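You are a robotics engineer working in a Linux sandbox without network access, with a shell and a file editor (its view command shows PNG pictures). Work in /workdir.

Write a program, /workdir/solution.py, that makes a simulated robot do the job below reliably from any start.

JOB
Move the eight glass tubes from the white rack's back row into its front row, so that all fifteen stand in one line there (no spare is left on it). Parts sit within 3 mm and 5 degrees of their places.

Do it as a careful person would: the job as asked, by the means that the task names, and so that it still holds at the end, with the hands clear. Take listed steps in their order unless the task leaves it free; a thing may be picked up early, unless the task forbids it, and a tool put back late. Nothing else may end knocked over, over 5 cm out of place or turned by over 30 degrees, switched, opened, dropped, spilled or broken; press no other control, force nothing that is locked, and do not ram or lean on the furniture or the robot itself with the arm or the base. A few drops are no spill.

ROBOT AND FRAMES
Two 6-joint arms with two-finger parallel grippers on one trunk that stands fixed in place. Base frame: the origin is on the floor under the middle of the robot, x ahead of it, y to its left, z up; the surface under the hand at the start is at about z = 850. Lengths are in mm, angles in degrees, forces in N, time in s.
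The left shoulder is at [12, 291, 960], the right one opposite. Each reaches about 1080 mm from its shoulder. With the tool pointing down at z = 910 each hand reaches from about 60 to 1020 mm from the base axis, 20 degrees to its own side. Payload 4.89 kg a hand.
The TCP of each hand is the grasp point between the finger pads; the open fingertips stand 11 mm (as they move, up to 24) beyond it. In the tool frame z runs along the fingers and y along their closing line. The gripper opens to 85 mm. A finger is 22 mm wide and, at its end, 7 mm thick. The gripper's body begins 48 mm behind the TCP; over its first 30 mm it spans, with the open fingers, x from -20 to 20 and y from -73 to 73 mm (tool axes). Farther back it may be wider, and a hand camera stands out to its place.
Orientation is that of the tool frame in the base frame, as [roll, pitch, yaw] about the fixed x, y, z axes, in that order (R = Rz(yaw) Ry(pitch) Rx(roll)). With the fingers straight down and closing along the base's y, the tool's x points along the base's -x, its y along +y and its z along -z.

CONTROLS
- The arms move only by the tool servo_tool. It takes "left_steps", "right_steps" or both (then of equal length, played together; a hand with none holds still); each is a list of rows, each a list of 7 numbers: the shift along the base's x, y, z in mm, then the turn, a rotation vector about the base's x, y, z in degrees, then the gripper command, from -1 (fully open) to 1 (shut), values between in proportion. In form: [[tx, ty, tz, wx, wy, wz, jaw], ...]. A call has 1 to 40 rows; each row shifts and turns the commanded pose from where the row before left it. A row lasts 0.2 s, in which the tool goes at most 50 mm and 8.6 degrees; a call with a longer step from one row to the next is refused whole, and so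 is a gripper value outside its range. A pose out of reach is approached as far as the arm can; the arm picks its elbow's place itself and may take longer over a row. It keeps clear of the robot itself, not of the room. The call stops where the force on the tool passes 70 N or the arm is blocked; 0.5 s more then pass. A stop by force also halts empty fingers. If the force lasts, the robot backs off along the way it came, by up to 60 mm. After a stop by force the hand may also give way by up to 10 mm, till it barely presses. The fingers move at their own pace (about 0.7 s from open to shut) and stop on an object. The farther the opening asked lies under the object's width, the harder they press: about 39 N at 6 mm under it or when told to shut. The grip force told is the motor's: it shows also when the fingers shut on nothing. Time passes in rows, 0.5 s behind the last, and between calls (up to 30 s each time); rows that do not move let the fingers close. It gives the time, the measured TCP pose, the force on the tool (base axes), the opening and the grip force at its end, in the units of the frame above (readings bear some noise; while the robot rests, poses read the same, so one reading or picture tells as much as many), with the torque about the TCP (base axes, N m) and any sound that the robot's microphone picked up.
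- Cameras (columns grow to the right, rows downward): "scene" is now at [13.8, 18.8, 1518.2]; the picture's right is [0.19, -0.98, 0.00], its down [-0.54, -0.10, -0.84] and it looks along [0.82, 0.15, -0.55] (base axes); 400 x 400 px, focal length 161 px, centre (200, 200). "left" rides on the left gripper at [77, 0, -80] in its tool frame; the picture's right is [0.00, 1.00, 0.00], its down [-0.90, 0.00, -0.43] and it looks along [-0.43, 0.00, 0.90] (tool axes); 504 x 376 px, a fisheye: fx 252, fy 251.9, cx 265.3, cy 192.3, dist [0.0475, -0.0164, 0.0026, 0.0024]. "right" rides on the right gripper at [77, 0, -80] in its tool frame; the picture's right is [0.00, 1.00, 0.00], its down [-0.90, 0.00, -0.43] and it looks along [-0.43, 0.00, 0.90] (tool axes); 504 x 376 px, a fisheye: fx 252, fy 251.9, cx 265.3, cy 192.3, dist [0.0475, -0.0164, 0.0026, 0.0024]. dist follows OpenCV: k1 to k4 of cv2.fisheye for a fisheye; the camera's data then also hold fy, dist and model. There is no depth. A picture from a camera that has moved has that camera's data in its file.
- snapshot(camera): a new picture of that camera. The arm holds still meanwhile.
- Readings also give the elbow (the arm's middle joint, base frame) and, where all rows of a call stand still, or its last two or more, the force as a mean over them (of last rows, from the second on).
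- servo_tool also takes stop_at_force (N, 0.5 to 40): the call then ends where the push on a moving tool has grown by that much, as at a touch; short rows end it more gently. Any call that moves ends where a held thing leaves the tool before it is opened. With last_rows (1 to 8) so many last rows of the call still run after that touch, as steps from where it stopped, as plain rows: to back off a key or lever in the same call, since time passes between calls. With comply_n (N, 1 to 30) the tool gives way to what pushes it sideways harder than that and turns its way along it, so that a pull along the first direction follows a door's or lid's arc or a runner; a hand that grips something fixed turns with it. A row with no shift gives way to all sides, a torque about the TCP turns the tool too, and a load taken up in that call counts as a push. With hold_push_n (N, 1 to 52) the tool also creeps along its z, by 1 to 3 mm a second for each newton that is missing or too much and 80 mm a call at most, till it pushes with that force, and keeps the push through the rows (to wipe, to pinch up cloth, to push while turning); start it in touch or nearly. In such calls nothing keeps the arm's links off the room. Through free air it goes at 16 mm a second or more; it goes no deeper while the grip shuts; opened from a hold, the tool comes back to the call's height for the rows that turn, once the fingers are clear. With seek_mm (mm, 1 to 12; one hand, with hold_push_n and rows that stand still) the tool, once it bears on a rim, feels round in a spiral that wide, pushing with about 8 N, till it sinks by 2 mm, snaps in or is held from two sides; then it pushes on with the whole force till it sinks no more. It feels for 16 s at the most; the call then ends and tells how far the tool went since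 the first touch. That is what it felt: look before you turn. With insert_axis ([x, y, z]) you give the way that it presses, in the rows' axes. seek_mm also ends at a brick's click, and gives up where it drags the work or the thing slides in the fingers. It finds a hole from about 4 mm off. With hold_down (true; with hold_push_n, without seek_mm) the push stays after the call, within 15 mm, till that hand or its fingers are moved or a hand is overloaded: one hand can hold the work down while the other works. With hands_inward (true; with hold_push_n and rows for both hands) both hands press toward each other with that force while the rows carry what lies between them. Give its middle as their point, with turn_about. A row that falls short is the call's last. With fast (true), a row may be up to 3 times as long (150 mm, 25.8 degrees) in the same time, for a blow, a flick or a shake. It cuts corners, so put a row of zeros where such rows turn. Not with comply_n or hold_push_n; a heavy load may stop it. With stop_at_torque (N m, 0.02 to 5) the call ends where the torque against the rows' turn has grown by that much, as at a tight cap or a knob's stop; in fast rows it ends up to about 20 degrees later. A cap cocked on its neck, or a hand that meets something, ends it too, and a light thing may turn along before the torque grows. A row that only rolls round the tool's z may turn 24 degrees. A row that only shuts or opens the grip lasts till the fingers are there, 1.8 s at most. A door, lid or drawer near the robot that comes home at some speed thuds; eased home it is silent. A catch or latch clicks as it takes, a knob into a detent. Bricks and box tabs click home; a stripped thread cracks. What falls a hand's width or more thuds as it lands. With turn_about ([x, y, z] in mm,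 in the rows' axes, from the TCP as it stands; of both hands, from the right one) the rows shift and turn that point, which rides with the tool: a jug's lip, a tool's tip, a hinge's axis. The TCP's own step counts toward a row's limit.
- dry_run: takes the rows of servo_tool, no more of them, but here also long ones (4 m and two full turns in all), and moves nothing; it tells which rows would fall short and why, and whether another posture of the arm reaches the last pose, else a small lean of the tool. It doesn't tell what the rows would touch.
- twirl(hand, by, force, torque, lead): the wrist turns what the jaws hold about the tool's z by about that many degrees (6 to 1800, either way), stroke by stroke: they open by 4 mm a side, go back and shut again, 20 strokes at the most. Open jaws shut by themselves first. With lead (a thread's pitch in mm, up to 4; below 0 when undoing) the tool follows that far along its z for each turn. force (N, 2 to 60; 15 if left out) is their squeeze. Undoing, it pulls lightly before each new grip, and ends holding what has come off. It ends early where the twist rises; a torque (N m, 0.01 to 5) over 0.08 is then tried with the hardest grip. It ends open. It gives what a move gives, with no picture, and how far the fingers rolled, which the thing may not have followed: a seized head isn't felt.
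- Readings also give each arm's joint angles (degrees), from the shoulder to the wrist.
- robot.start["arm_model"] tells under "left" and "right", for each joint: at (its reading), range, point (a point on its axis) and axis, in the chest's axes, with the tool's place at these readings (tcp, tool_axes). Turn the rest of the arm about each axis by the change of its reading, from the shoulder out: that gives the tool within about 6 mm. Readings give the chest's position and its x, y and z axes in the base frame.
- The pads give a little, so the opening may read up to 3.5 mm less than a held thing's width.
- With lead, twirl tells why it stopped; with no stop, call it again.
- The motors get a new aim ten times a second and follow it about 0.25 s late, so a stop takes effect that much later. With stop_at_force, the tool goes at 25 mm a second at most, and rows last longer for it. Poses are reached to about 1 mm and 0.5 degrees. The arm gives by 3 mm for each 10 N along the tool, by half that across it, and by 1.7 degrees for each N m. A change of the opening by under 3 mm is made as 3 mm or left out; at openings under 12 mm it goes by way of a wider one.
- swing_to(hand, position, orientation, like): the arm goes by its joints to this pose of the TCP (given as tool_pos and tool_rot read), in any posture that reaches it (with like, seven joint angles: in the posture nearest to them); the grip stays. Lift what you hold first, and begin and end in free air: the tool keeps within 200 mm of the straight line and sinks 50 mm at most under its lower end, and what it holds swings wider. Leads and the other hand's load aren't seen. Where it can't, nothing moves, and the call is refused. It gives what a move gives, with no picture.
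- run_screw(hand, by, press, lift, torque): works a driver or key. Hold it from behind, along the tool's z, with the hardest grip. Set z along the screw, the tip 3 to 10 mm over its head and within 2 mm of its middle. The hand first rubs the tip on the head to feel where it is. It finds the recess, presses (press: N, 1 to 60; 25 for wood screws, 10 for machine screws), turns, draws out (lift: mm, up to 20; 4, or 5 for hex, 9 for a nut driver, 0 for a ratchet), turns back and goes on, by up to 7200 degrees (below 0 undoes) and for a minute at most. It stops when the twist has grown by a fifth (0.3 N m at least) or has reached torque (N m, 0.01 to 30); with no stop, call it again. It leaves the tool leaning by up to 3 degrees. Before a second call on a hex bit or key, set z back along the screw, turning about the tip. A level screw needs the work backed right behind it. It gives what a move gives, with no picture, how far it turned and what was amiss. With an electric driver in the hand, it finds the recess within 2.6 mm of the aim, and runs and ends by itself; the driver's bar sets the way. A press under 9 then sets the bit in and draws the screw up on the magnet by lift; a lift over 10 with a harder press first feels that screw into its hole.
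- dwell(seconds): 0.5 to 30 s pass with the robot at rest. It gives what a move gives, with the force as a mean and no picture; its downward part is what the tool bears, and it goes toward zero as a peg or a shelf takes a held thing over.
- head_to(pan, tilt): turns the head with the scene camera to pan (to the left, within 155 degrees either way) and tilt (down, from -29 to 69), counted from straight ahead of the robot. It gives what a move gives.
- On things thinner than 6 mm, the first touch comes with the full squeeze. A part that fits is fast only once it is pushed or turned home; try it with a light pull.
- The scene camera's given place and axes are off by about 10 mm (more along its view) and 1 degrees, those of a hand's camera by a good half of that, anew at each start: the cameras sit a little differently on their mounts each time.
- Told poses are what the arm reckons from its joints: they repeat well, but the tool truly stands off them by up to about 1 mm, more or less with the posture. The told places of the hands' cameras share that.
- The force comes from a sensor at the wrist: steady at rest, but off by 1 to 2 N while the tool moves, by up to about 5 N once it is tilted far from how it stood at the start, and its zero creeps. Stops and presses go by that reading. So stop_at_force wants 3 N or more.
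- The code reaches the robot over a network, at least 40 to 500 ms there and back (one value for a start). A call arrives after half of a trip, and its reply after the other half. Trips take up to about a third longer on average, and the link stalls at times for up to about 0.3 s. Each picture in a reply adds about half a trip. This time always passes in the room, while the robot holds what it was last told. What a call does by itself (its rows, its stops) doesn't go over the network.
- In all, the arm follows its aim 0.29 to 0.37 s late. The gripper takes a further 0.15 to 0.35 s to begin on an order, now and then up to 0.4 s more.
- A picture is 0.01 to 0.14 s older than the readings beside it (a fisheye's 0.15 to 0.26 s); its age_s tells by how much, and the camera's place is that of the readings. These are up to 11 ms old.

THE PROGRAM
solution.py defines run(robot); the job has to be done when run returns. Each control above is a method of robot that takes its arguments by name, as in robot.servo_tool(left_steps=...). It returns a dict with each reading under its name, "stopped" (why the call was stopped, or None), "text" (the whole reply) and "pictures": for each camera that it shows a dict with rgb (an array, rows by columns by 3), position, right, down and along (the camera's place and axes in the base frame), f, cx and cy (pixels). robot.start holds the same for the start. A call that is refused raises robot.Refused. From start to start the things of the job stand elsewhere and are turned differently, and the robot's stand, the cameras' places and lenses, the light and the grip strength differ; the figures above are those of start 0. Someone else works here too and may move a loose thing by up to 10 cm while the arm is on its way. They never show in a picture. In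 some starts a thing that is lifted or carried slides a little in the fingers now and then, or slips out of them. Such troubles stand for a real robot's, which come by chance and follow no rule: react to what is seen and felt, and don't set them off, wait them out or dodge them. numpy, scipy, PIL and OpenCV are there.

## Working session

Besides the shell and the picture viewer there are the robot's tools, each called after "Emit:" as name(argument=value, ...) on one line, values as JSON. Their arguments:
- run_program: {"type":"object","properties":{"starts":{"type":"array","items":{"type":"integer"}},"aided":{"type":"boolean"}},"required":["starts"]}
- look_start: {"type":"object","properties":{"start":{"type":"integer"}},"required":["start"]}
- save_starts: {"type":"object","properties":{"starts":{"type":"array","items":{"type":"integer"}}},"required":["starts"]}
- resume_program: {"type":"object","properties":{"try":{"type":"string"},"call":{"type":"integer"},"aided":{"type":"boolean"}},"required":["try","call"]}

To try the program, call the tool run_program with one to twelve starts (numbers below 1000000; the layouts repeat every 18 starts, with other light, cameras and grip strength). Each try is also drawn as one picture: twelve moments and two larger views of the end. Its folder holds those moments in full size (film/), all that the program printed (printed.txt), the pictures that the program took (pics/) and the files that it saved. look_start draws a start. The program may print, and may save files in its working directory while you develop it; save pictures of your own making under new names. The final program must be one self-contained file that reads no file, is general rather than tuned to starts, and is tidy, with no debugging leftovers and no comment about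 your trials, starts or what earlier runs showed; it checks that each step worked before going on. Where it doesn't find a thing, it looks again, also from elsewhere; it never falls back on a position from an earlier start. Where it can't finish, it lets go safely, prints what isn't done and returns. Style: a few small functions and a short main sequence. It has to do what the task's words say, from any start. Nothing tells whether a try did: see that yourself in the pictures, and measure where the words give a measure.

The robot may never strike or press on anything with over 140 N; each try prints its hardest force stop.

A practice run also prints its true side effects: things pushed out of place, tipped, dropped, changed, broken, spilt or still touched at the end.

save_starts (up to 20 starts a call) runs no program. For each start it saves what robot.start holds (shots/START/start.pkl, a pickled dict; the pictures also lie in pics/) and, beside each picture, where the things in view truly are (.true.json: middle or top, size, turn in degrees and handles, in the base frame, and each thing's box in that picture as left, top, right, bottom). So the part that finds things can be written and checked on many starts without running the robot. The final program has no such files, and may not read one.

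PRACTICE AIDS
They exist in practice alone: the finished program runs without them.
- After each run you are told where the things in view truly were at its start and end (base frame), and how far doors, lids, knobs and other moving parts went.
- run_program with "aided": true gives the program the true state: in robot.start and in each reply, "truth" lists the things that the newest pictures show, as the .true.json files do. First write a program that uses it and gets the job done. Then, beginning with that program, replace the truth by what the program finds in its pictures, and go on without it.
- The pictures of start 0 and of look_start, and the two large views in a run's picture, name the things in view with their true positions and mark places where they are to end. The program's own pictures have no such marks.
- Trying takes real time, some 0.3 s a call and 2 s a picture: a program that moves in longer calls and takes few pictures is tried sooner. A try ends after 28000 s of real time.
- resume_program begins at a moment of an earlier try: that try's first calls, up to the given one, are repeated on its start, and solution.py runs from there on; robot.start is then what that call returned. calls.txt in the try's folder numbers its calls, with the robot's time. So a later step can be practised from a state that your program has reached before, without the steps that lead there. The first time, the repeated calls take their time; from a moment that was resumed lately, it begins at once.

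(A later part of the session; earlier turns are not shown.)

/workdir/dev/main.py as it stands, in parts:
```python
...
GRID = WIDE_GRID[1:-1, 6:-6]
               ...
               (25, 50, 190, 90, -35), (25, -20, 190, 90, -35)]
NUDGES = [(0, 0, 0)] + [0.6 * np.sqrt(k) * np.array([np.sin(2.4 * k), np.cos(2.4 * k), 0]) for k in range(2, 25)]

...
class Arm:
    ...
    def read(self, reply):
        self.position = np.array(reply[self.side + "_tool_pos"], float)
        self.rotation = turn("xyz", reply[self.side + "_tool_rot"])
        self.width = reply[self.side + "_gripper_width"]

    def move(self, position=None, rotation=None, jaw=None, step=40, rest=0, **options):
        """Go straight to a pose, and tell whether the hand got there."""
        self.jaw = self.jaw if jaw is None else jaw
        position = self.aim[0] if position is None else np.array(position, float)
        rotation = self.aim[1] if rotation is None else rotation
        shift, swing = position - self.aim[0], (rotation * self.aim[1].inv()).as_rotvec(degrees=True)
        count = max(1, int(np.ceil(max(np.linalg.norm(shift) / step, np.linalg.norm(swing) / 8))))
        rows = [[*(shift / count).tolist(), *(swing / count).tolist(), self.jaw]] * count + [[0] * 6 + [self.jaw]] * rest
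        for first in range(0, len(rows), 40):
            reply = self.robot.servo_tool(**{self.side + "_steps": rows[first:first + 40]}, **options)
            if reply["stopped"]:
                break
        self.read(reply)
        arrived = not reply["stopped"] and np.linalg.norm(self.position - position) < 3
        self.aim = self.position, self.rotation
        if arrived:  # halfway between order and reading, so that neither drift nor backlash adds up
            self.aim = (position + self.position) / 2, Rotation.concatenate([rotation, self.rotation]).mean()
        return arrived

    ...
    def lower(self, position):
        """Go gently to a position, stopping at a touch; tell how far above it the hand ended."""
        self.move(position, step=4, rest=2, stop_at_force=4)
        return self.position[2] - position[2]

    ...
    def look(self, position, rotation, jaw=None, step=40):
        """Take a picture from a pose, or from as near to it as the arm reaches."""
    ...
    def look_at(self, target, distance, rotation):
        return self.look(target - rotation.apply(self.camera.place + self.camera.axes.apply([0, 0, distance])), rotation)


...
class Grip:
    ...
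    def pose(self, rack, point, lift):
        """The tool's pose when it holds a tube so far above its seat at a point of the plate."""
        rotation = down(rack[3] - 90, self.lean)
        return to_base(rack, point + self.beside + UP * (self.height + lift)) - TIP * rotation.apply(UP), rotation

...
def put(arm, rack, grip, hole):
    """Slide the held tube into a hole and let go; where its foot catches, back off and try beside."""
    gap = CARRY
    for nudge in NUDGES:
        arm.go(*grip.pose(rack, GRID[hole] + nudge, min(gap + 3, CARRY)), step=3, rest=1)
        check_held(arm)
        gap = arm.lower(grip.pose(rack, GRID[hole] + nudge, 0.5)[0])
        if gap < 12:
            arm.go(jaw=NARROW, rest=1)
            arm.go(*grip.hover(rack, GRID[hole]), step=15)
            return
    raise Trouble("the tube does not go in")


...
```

```bash
cd /workdir && cp dev/main.py dev/main_v3.py && cat dev/main.py dev/debug.py > solution.py
```

```text
(no output)
```

Emit:
run_program(starts=[3006,3016,3017,3014], aided=true)

```text
start 3006: the program ran to its end; ended at 320 s after 178 calls; force stops 0; side effects: none; picture: runs/019_start3006/film.png
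truly, at the start (base frame, mm): glass test tube middle [797.0, 7.0, 937.0], turned -90.0 degrees; glass test tube middle [797.0, -9.0, 937.0], turned -90.0 degrees; glass test tube middle [797.0, -24.0, 937.0], turned -90.0 degrees; glass test tube middle [797.0, -39.0, 937.0], turned -90.0 degrees; glass test tube middle [797.0, -100.0, 937.0], turned -90.0 degrees; glass test tube middle [732.0, -115.0, 937.0], turned -90.0 degrees; glass test tube middle [732.0, -130.0, 937.0], turned -90.0 degrees; glass test tube middle [732.0, -145.0, 937.0], turned -90.0 degrees; glass test tube middle [732.0, -161.0, 937.0], turned -90.0 degrees; glass test tube middle [732.0, -176.0, 937.0], turned -90.0 degrees; glass test tube middle [732.0, -191.0, 937.0], turned -90.0 degrees; glass test tube middle [733.0, -206.0, 937.0], turned -90.0 degrees; glass test tube middle [783.0, 433.0, 905.0], turned -113.0 degrees; glass test tube middle [762.0, 385.0, 905.0], turned -113.0 degrees; blank tube middle [719.0, 347.0, 905.0], turned -113.0 degrees; tube stopper middle [750.0, 420.0, 957.0], turned -113.0 degrees
truly, at the end (base frame, mm): glass test tube middle [731.0, -99.0, 937.0], turned -90.0 degrees; glass test tube middle [731.0, -83.0, 937.0], turned -89.0 degrees; glass test tube middle [731.0, -68.0, 937.0], turned -89.0 degrees; glass test tube middle [731.0, -53.0, 937.0], turned -90.0 degrees; glass test tube middle [732.0, -38.0, 937.0], turned -90.0 degrees; glass test tube middle [732.0, -23.0, 937.0], turned -90.0 degrees; glass test tube middle [732.0, -8.0, 937.0], turned -90.0 degrees; glass test tube middle [731.0, 8.0, 937.0], turned -90.0 degrees; glass test tube middle [732.0, -114.0, 937.0], turned -90.0 degrees; glass test tube middle [732.0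, -129.0, 937.0], turned -90.0 degrees; glass test tube middle [732.0, -144.0, 937.0], turned -90.0 degrees; glass test tube middle [732.0, -159.0, 937.0], turned -90.0 degrees; glass test tube middle [732.0, -175.0, 937.0], turned -90.0 degrees; glass test tube middle [732.0, -190.0, 937.0], turned -90.0 degrees; glass test tube middle [732.0, -205.0, 937.0], turned -90.0 degrees; glass test tube middle [783.0, 433.0, 905.0], turned -113.0 degrees
Done: all fifteen tubes stand in the front row.
pushes [1, 1, 1, 1, 1, 1, 4, 1] leans [10, 10, 10, 10, 15, 15, 20, 25] troubles 0

start 3016: the program ran to its end; ended at 289 s after 174 calls; force stops 0; side effects: none; picture: runs/019_start3016/film.png
truly, at the start (base frame, mm): glass test tube middle [847.0, 156.0, 937.0], turned -90.0 degrees; glass test tube middle [847.0, 141.0, 937.0], turned -90.0 degrees; glass test tube middle [847.0, 126.0, 937.0], turned -90.0 degrees; glass test tube middle [847.0, 111.0, 937.0], turned -90.0 degrees; glass test tube middle [847.0, 96.0, 937.0], turned -90.0 degrees; glass test tube middle [847.0, 80.0, 937.0], turned -90.0 degrees; glass test tube middle [847.0, 65.0, 937.0], turned -90.0 degrees; glass test tube middle [847.0, 50.0, 937.0], turned -90.0 degrees; glass test tube middle [782.0, -11.0, 937.0], turned -90.0 degrees; glass test tube middle [782.0, -26.0, 937.0], turned -90.0 degrees; glass test tube middle [782.0, -42.0, 937.0], turned -90.0 degrees; glass test tube middle [783.0, -56.0, 937.0], turned -90.0 degrees; glass test tube middle [875.0, 523.0, 905.0], turned -106.0 degrees; glass test tube middle [861.0, 473.0, 905.0], turned -106.0 degrees
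truly, at the end (base frame, mm): glass test tube middle [781.0, 50.0, 937.0], turned -90.0 degrees; glass test tube middle [782.0, 65.0, 937.0], turned -90.0 degrees; glass test tube middle [780.0, 81.0, 937.0], turned -90.0 degrees; glass test tube middle [781.0, 96.0, 937.0], turned -90.0 degrees; glass test tube middle [781.0, 111.0, 937.0], turned -90.0 degrees; glass test tube middle [781.0, 126.0, 937.0], turned -89.0 degrees; glass test tube middle [781.0, 142.0, 937.0], turned -90.0 degrees; glass test tube middle [780.0, 157.0, 937.0], turned -90.0 degrees; glass test tube middle [782.0, 35.0, 937.0], turned -90.0 degrees; glass test tube middle [782.0, 20.0, 937.0], turned -90.0 degrees; glass test tube middle [782.0, 5.0, 937.0], turned -90.0 degrees; glass test tube middle [782.0, -10.0, 937.0], turned -90.0 degrees; glass test tube middle [782.0, -26.0, 937.0], turned -90.0 degrees; glass test tube middle [782.0, -41.0, 937.0], turned -90.0 degrees; glass test tube middle [783.0, -56.0, 937.0], turned -90.0 degrees; glass test tube middle [875.0, 523.0, 905.0], turned -106.0 degrees
Done: all fifteen tubes stand in the front row.
pushes [1, 1, 1, 1, 1, 1, 1, 2] leans [10, 10, 10, 10, 10, 10, 10, 15] troubles 0

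start 3017: the program ran to its end; ended at 340 s after 178 calls; force stops 0; side effects: none; picture: runs/019_start3017/film.png
truly, at the start (base frame, mm): glass test tube middle [847.0, 56.0, 937.0], turned -90.0 degrees; glass test tube middle [847.0, 41.0, 937.0], turned -90.0 degrees; glass test tube middle [847.0, 26.0, 937.0], turned -90.0 degrees; glass test tube middle [847.0, 11.0, 937.0], turned -90.0 degrees; glass test tube middle [847.0, -4.0, 937.0], turned -90.0 degrees; glass test tube middle [847.0, -20.0, 937.0], turned -90.0 degrees; glass test tube middle [847.0, -35.0, 937.0], turned -90.0 degrees; glass test tube middle [847.0, -50.0, 937.0], turned -90.0 degrees; glass test tube middle [782.0, -65.0, 937.0], turned -90.0 degrees; glass test tube middle [782.0, -81.0, 937.0], turned -90.0 degrees; glass test tube middle [782.0, -96.0, 937.0], turned -90.0 degrees; glass test tube middle [782.0, -111.0, 937.0], turned -90.0 degrees; glass test tube middle [782.0, -126.0, 937.0], turned -90.0 degrees; glass test tube middle [782.0, -142.0, 937.0], turned -90.0 degrees; glass test tube middle [782.0, -156.0, 937.0], turned -90.0 degrees; glass test tube middle [870.0, 431.0, 905.0], turned -95.0 degrees
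truly, at the end (base frame, mm): glass test tube middle [782.0, -50.0, 937.0], turned -90.0 degrees; glass test tube middle [782.0, -34.0, 937.0], turned -90.0 degrees; glass test tube middle [782.0, -20.0, 937.0], turned -89.0 degrees; glass test tube middle [782.0, -4.0, 937.0], turned -90.0 degrees; glass test tube middle [781.0, 11.0, 937.0], turned -89.0 degrees; glass test tube middle [781.0, 26.0, 937.0], turned -90.0 degrees; glass test tube middle [781.0, 42.0, 937.0], turned -90.0 degrees; glass test tube middle [781.0, 57.0, 937.0], turned -90.0 degrees; glass test tube middle [782.0, -65.0, 937.0], turned -90.0 degrees; glass test tube middle [782.0, -80.0, 937.0], turned -90.0 degrees; glass test tube middle [782.0, -95.0, 937.0], turned -90.0 degrees; glass test tube middle [782.0, -110.0, 937.0], turned -90.0 degrees; glass test tube middle [783.0, -126.0, 937.0], turned -90.0 degrees; glass test tube middle [783.0, -141.0, 937.0], turned -90.0 degrees; glass test tube middle [783.0, -156.0, 937.0], turned -90.0 degrees; glass test tube middle [870.0, 431.0, 905.0], turned -95.0 degrees
Done: all fifteen tubes stand in the front row.
pushes [1, 4, 1, 1, 1, 1, 1, 1] leans [15, 15, 20, 20, 25, 25, 30, 30] troubles 0

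start 3014: the program ran to its end; ended at 346 s after 174 calls; force stops 0; side effects: none; picture: runs/019_start3014/film.png
truly, at the start (base frame, mm): glass test tube middle [797.0, 106.0, 937.0], turned -90.0 degrees; glass test tube middle [797.0, 91.0, 937.0], turned -90.0 degrees; glass test tube middle [797.0, 76.0, 937.0], turned -90.0 degrees; glass test tube middle [797.0, 61.0, 937.0], turned -90.0 degrees; glass test tube middle [797.0, 46.0, 937.0], turned -90.0 degrees; glass test tube middle [797.0, 30.0, 937.0], turned -90.0 degrees; glass test tube middle [797.0, 15.0, 937.0], turned -90.0 degrees; glass test tube middle [797.0, 0.0, 937.0], turned -90.0 degrees; glass test tube middle [732.0, -76.0, 937.0], turned -90.0 degrees; glass test tube middle [732.0, -92.0, 937.0], turned -90.0 degrees; glass test tube middle [732.0, -106.0, 937.0], turned -90.0 degrees; glass test tube middle [766.0, 363.0, 905.0], turned -73.0 degrees; tube stopper middle [734.0, 382.0, 957.0], turned -73.0 degrees; tube stopper middle [726.0, 407.0, 957.0], turned -73.0 degrees; blank tube middle [756.0, 307.0, 905.0], turned -73.0 degrees; tube stopper middle [719.0, 432.0, 957.0], turned -73.0 degrees
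truly, at the end (base frame, mm): glass test tube middle [732.0, 0.0, 937.0], turned -90.0 degrees; glass test tube middle [732.0, 15.0, 937.0], turned -90.0 degrees; glass test tube middle [731.0, 30.0, 937.0], turned -90.0 degrees; glass test tube middle [731.0, 46.0, 937.0], turned -90.0 degrees; glass test tube middle [731.0, 61.0, 937.0], turned -90.0 degrees; glass test tube middle [731.0, 76.0, 937.0], turned -90.0 degrees; glass test tube middle [731.0, 91.0, 937.0], turned -90.0 degrees; glass test tube middle [731.0, 106.0, 937.0], turned -90.0 degrees; glass test tube middle [732.0, -15.0, 937.0], turned -90.0 degrees; glass test tube middle [732.0, -30.0, 937.0], turned -90.0 degrees; glass test tube middle [732.0, -46.0, 937.0], turned -90.0 degrees; glass test tube middle [732.0, -61.0, 937.0], turned -90.0 degrees; glass test tube middle [732.0, -76.0, 937.0], turned -90.0 degrees; glass test tube middle [732.0, -91.0, 937.0], turned -90.0 degrees; glass test tube middle [732.0, -107.0, 937.0], turned -90.0 degrees; glass test tube middle [766.0, 363.0, 905.0], turned -73.0 degrees
Done: all fifteen tubes stand in the front row.
pushes [2, 1, 1, 1, 1, 1, 1, 1] leans [10, 10, 10, 10, 10, 10, 10, 10] troubles 0
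```

```bash
cd /workdir && cp dev/main_v3.py solution.py; for s in 3006 3017; do echo == $s; grep -E "lower|track|pick" runs/019_start$s/notes.txt | cut -c1-150; done
```

```text
== 3006
[29] track moved=[ 0.21  0.23  0.   -0.04] 
[31] lower gap=0.05 off=[-0.06 -0.13] width=25.9 held=False  | tube-tip [  1.12  -1.01 -35.49] tilt 1
[32] pick hole=(3, 0) lean=10 width=11.5  | tube-tip [  0.2   -2.11 -35.65] tilt 0
[36] track moved=[0.02 0.23 0.   0.14] 
[38] lower gap=1.15 off=[-0.27 -0.09] width=11.5 held=True  | tube-tip [  0.74  -1.67 -35.06] tilt 1
[42] track moved=[-0.16 -0.49  0.   -0.08] 
[44] track moved=[ 0.09  0.12  0.   -0.12] 
[46] lower gap=-1.26 off=[-0.07  0.05] width=25.9 held=False  | tube-tip [  0.89  -1.97 -23.06] tilt 1
[47] pick hole=(3, 1) lean=10 width=11.5  | tube-tip [ -0.    -1.93 -22.16] tilt 1
[51] track moved=[0.01 0.41 0.   0.13] 
[53] lower gap=0.84 off=[-0.12 -0.36] width=11.5 held=True  | tube-tip [ -0.24  -1.67 -22.66] tilt 0
[57] track moved=[-0.16 -0.54  0.    0.05] 
[59] track moved=[-0.1   0.28  0.   -0.07] 
[61] lower gap=-0.36 off=[0.07 0.14] width=25.9 held=False  | tube-tip [  1.24  -2.03 -23.96] tilt 1
[62] pick hole=(3, 2) lean=10 width=11.5  | tube-tip [  0.21  -2.03 -24.06] tilt 0
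[66] track moved=[0.32 0.37 0.   0.06] 
[68] lower gap=0.64 off=[-0.28 -0.65] width=11.5 held=True  | tube-tip [ -0.04  -1.55 -23.48] tilt 0
[72] track moved=[-0.2  -0.62  0.   -0.  ] 
[74] track moved=[ 0.09 -0.08  0.   -0.06] 
[76] lower gap=0.24 off=[-0.23 -0.03] width=25.9 held=False  | tube-tip [  1.17  -1.29 -24.57] tilt 1
[77] pick hole=(3, 3) lean=10 width=11.5  | tube-tip [  0.27  -1.29 -24.57] tilt 1
[81] track moved=[ 0.01  0.41  0.   -0.  ] 
[83] lower gap=0.44 off=[0.36 0.11] width=11.5 held=True  | tube-tip [  0.43  -1.25 -24.28] tilt 1
[87] track moved=[-0.09 -0.28  0.    0.01] 
[89] track moved=[ 0.29  0.01  0.   -0.03] 
[91] lower gap=0.25 off=[ 0.28 -0.09] width=25.9 held=False  | tube-tip [  0.33  -1.03 -25.51] tilt 1
[92] pick hole=(3, 4) lean=15 width=11.5  | tube-tip [ -0.67  -1.03 -25.61] tilt 1
[96] track moved=[-0.24  0.22  0.    0.06] 
[98] lower gap=0.15 off=[ 0.15 -0.55] width=11.5 held=True  | tube-tip [ -0.17  -1.59 -24.92] tilt 0
[102] track moved=[-0.01 -0.56  0.    0.02] 
[104] track moved=[0.08 0.41 0.   0.02] 
[106] lower gap=-0.75 off=[0.14 0.38] width=25.9 held=False  | tube-tip [  0.63  -1.39 -24.52] tilt 1
[107] pick hole=(3, 5) lean=15 width=11.5  | tube-tip [ -0.37  -2.39 -24.62] tilt 0
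[111] track moved=[-0.02  0.51  0.    0.01] 
[113] lower gap=0.55 off=[ 0.47 -0.68] width=11.5 held=True  | tube-tip [ -0.37  -2.03 -24.31] tilt 0
[117] track moved=[-0.47 -0.73  0.   -0.13] 
[119] track moved=[0.15 0.24 0.   0.07] 
[121] lower gap=0.07 off=[ 0.28 -0.33] width=25.9 held=False  | tube-tip [  0.84  -1.03 -26.31] tilt 1
[122] pick hole=(3, 6) lean=20 width=11.5  | tube-tip [ -0.16  -1.03 -26.41] tilt 0
[126] track moved=[0.54 0.93 0.   0.14] 
[128] lower gap=58.97 off=[ 0.13 -0.88] width=11.5 held=True  | tube-tip [ -0.04  -0.13 -25.63] tilt 0
[130] lower gap=59.17 off=[0.07 0.45] width=11.5 held=True  | tube-tip [ -0.11  -0.37 -25.89] tilt 0
[132] lower gap=59.17 off=[ 0.11 -0.62] width=11.5 held=True  | tube-tip [  0.31  -0.07 -25.82] tilt 0
[134] lower gap=0.97 off=[0.43 1.  ] width=11.5 held=True  | tube-tip [  0.03  -0.87 -25.62] tilt 0
[138] track moved=[-0.51  0.32  0.   -0.22] 
[140] track moved=[0.04 0.05 0.   0.06] 
[142] lower gap=-0.07 off=[-0.18  0.01] width=25.9 held=False  | tube-tip [  1.03  -0.3  -35.33] tilt 1
[143] pick hole=(3, 7) lean=25 width=11.5  | tube-tip [  0.03  -0.3  -35.33] tilt 0
[147] track moved=[0.13 0.13 0.   0.01] 
[149] lower gap=0.53 off=[0.19 0.06] width=11.5 held=True  | tube-tip [  0.15  -1.31 -35.52] tilt 1
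[153] track moved=[-0.02 -0.47  0.   -0.06] 
== 3017
[29] track moved=[-0.05 -0.    0.   -0.01] 
[31] lower gap=0.29 off=[ 0.06 -0.12] width=25.7 held=False  | tube-tip [  0.81  -1.35 -35.83] tilt 1
[32] pick hole=(3, 0) lean=15 width=11.7  | tube-tip [ -0.19  -1.45 -35.83] tilt 0
[36] track moved=[0.04 0.12 0.   0.07] 
[38] lower gap=0.49 off=[ 0.52 -0.25] width=11.7 held=True  | tube-tip [  0.16  -0.85 -35.53] tilt 0
[42] track moved=[-0.03 -0.2   0.   -0.01] 
[44] track moved=[-0.32  0.38  0.   -0.08] 
[46] lower gap=0.54 off=[-0.07 -0.41] width=26.1 held=False  | tube-tip [  1.13  -1.15 -25.93] tilt 1
[47] pick hole=(3, 1) lean=15 width=11.7  | tube-tip [  0.13  -1.15 -26.03] tilt 1
[51] track moved=[0.53 0.22 0.   0.09] 
[53] lower gap=59.64 off=[-0.02 -0.14] width=11.7 held=True  | tube-tip [ -0.41  -0.67 -25.5 ] tilt 0
[55] lower gap=59.54 off=[-0.68 -0.32] width=11.7 held=True  | tube-tip [ -0.06  -0.57 -25.4 ] tilt 0
[57] lower gap=59.54 off=[0.15 0.02] width=11.7 held=True  | tube-tip [ -0.36  -1.27 -25.45] tilt 1
[59] lower gap=-0.06 off=[0.48 0.44] width=11.7 held=True  | tube-tip [ -0.66  -1.03 -25.81] tilt 0
[63] track moved=[-0.39 -0.24  0.    0.06] 
[65] track moved=[ 0.08 -0.18  0.   -0.04] 
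[67] lower gap=-0.25 off=[-0.03  0.12] width=26.1 held=False  | tube-tip [  1.06  -0.09 -26.05] tilt 1
[68] pick hole=(3, 2) lean=20 width=11.7  | tube-tip [  0.06  -1.09 -26.15] tilt 0
[72] track moved=[0.48 0.52 0.   0.03] 
[74] lower gap=0.65 off=[ 0.18 -0.42] width=11.7 held=True  | tube-tip [  0.2   -0.29 -25.45] tilt 0
[78] track moved=[-0.24 -0.1   0.   -0.02] 
[80] track moved=[-0.13 -0.01  0.    0.09] 
[82] lower gap=0.15 off=[-0.16  0.17] width=26.1 held=False  | tube-tip [  1.16  -1.39 -26.45] tilt 1
[83] pick hole=(3, 3) lean=20 width=11.7  | tube-tip [  0.16  -1.39 -26.45] tilt 0
[87] track moved=[ 0.26 -0.15  0.   -0.02] 
[89] lower gap=0.55 off=[ 0.07 -0.52] width=11.7 held=True  | tube-tip [ -0.44  -1.09 -26.35] tilt 0
[93] track moved=[ 0.11 -0.    0.   -0.09] 
[95] track moved=[-0.18 -0.08  0.    0.06] 
[97] lower gap=0.77 off=[-0.16  0.16] width=26.1 held=False  | tube-tip [  0.86  -0.56 -27.95] tilt 1
[98] pick hole=(3, 4) lean=25 width=11.7  | tube-tip [ -0.14  -0.56 -27.95] tilt 0
[102] track moved=[ 0.06  0.34  0.   -0.03] 
[104] lower gap=0.57 off=[ 0.38 -0.08] width=11.7 held=True  | tube-tip [ -0.74  -0.66 -27.25] tilt 0
[108] track moved=[-0.2  -0.43  0.    0.02] 
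[110] track moved=[ 0.14 -0.06  0.   -0.03] 
[112] lower gap=0.17 off=[ 0.47 -0.08] width=26.1 held=False  | tube-tip [  0.16   0.04 -27.35] tilt 1
[113] pick hole=(3, 5) lean=25 width=11.7  | tube-tip [ -0.84   0.04 -27.45] tilt 0
[117] track moved=[-0.09  0.58  0.   -0.04] 
[119] lower gap=0.77 off=[-0.5 -0.4] width=11.7 held=True  | tube-tip [  0.35  -0.66 -27.45] tilt 0
[123] track moved=[ 0.09 -0.22  0.    0.09] 
[125] track moved=[-0.06 -0.4   0.   -0.01] 
[127] lower gap=-0.12 off=[0.61 0.33] width=26.1 held=False  | tube-tip [  0.1    0.26 -27.89] tilt 1
[128] pick hole=(3, 6) lean=30 width=11.7  | tube-tip [ -0.9    0.36 -27.99] tilt 0
[132] track moved=[0.1  0.73 0.   0.02] 
[134] lower gap=0.28 off=[ 0.38 -0.16] width=11.7 held=True  | tube-tip [ -0.58   0.37 -27.86] tilt 1
[138] track moved=[-0.37 -0.91  0.   -0.05] 
[140] track moved=[0.3  0.58 0.   0.01] 
[142] lower gap=-0.22 off=[ 0.12 -0.05] width=26.1 held=False  | tube-tip [  0.5    0.5  -35.32] tilt 1
[143] pick hole=(3, 7) lean=30 width=11.7  | tube-tip [ -0.5   -0.5  -35.32] tilt 0
[147] track moved=[-0.31  0.23  0.   -0.03] 
[149] lower gap=0.48 off=[0.07 0.01] width=11.7 held=True  | tube-tip [  0.1    0.   -34.52] tilt 0
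[153] track moved=[ 0.06 -0.58  0.    0.07] 
```

```bash
cd /workdir && python3 - <<'EOF'
s=open('dev/main.py').read()
def rep(a,b):
    global s
    assert s.count(a)==1,a
    s=s.replace(a,b)
rep('NUDGES = [(0, 0, 0)] + [0.6 * np.sqrt(k) * np.array([np.sin(2.4 * k), np.cos(2.4 * k), 0]) for k in range(2, 25)]',
    'NUDGES = [0.6 * np.sqrt(k) * np.array([np.sin(2.4 * k), np.cos(2.4 * k), 0]) for k in (0, *range(2, 25))]  # a spiral')
rep('gap = arm.lower(grip.pose(rack, GRID[hole] + nudge, 0.5)[0])','gap = arm.lower(grip.pose(rack, GRID[hole] + nudge / 2, 0.5)[0])')
rep('''        rows = [[*(shift / count).tolist(), *(swing / count).tolist(), self.jaw]] * count + [[0] * 6 + [self.jaw]] * rest
''','''        rows = [(np.r_[shift, swing] / count).tolist() + [self.jaw]] * count + [[0] * 6 + [self.jaw]] * rest
''')
rep('''        return self.look(target - rotation.apply(self.camera.place + self.camera.axes.apply([0, 0, distance])), rotation)
''','''        in_tool = self.camera.place + self.camera.axes.apply([0, 0, distance])
        return self.look(target - rotation.apply(in_tool), rotation)
''')
open('dev/main.py','w').write(s)
EOF
cp dev/main.py solution.py; awk 'length>120{print FILENAME": "FNR": "length}' solution.py; python3 -c "import solution; print(solution.NUDGES[:3], len(solution.NUDGES))"; diff dev/main_v3.py solution.py; md5sum solution.py; python3 -c "print([ (s, s%18) for s in range(5412,5424)])"
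```

```text
[array([0., 0., 0.]), array([-0.8452737 ,  0.07424535,  0.        ]), array([0.82480384, 0.63221723, 0.        ])] 24
30c30
< NUDGES = [(0, 0, 0)] + [0.6 * np.sqrt(k) * np.array([np.sin(2.4 * k), np.cos(2.4 * k), 0]) for k in range(2, 25)]
---
> NUDGES = [0.6 * np.sqrt(k) * np.array([np.sin(2.4 * k), np.cos(2.4 * k), 0]) for k in (0, *range(2, 25))]  # a spiral
112c112
<         rows = [[*(shift / count).tolist(), *(swing / count).tolist(), self.jaw]] * count + [[0] * 6 + [self.jaw]] * rest
---
>         rows = [(np.r_[shift, swing] / count).tolist() + [self.jaw]] * count + [[0] * 6 + [self.jaw]] * rest
157c157,158
<         return self.look(target - rotation.apply(self.camera.place + self.camera.axes.apply([0, 0, distance])), rotation)
---
>         in_tool = self.camera.place + self.camera.axes.apply([0, 0, distance])
>         return self.look(target - rotation.apply(in_tool), rotation)
388c389
<         gap = arm.lower(grip.pose(rack, GRID[hole] + nudge, 0.5)[0])
---
>         gap = arm.lower(grip.pose(rack, GRID[hole] + nudge / 2, 0.5)[0])
81ebc1f6ce13a3541e4faee12005b980  solution.py
[(5412, 12), (5413, 13), (5414, 14), (5415, 15), (5416, 16), (5417, 17), (5418, 0), (5419, 1), (5420, 2), (5421, 3), (5422, 4), (5423, 5)]
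```

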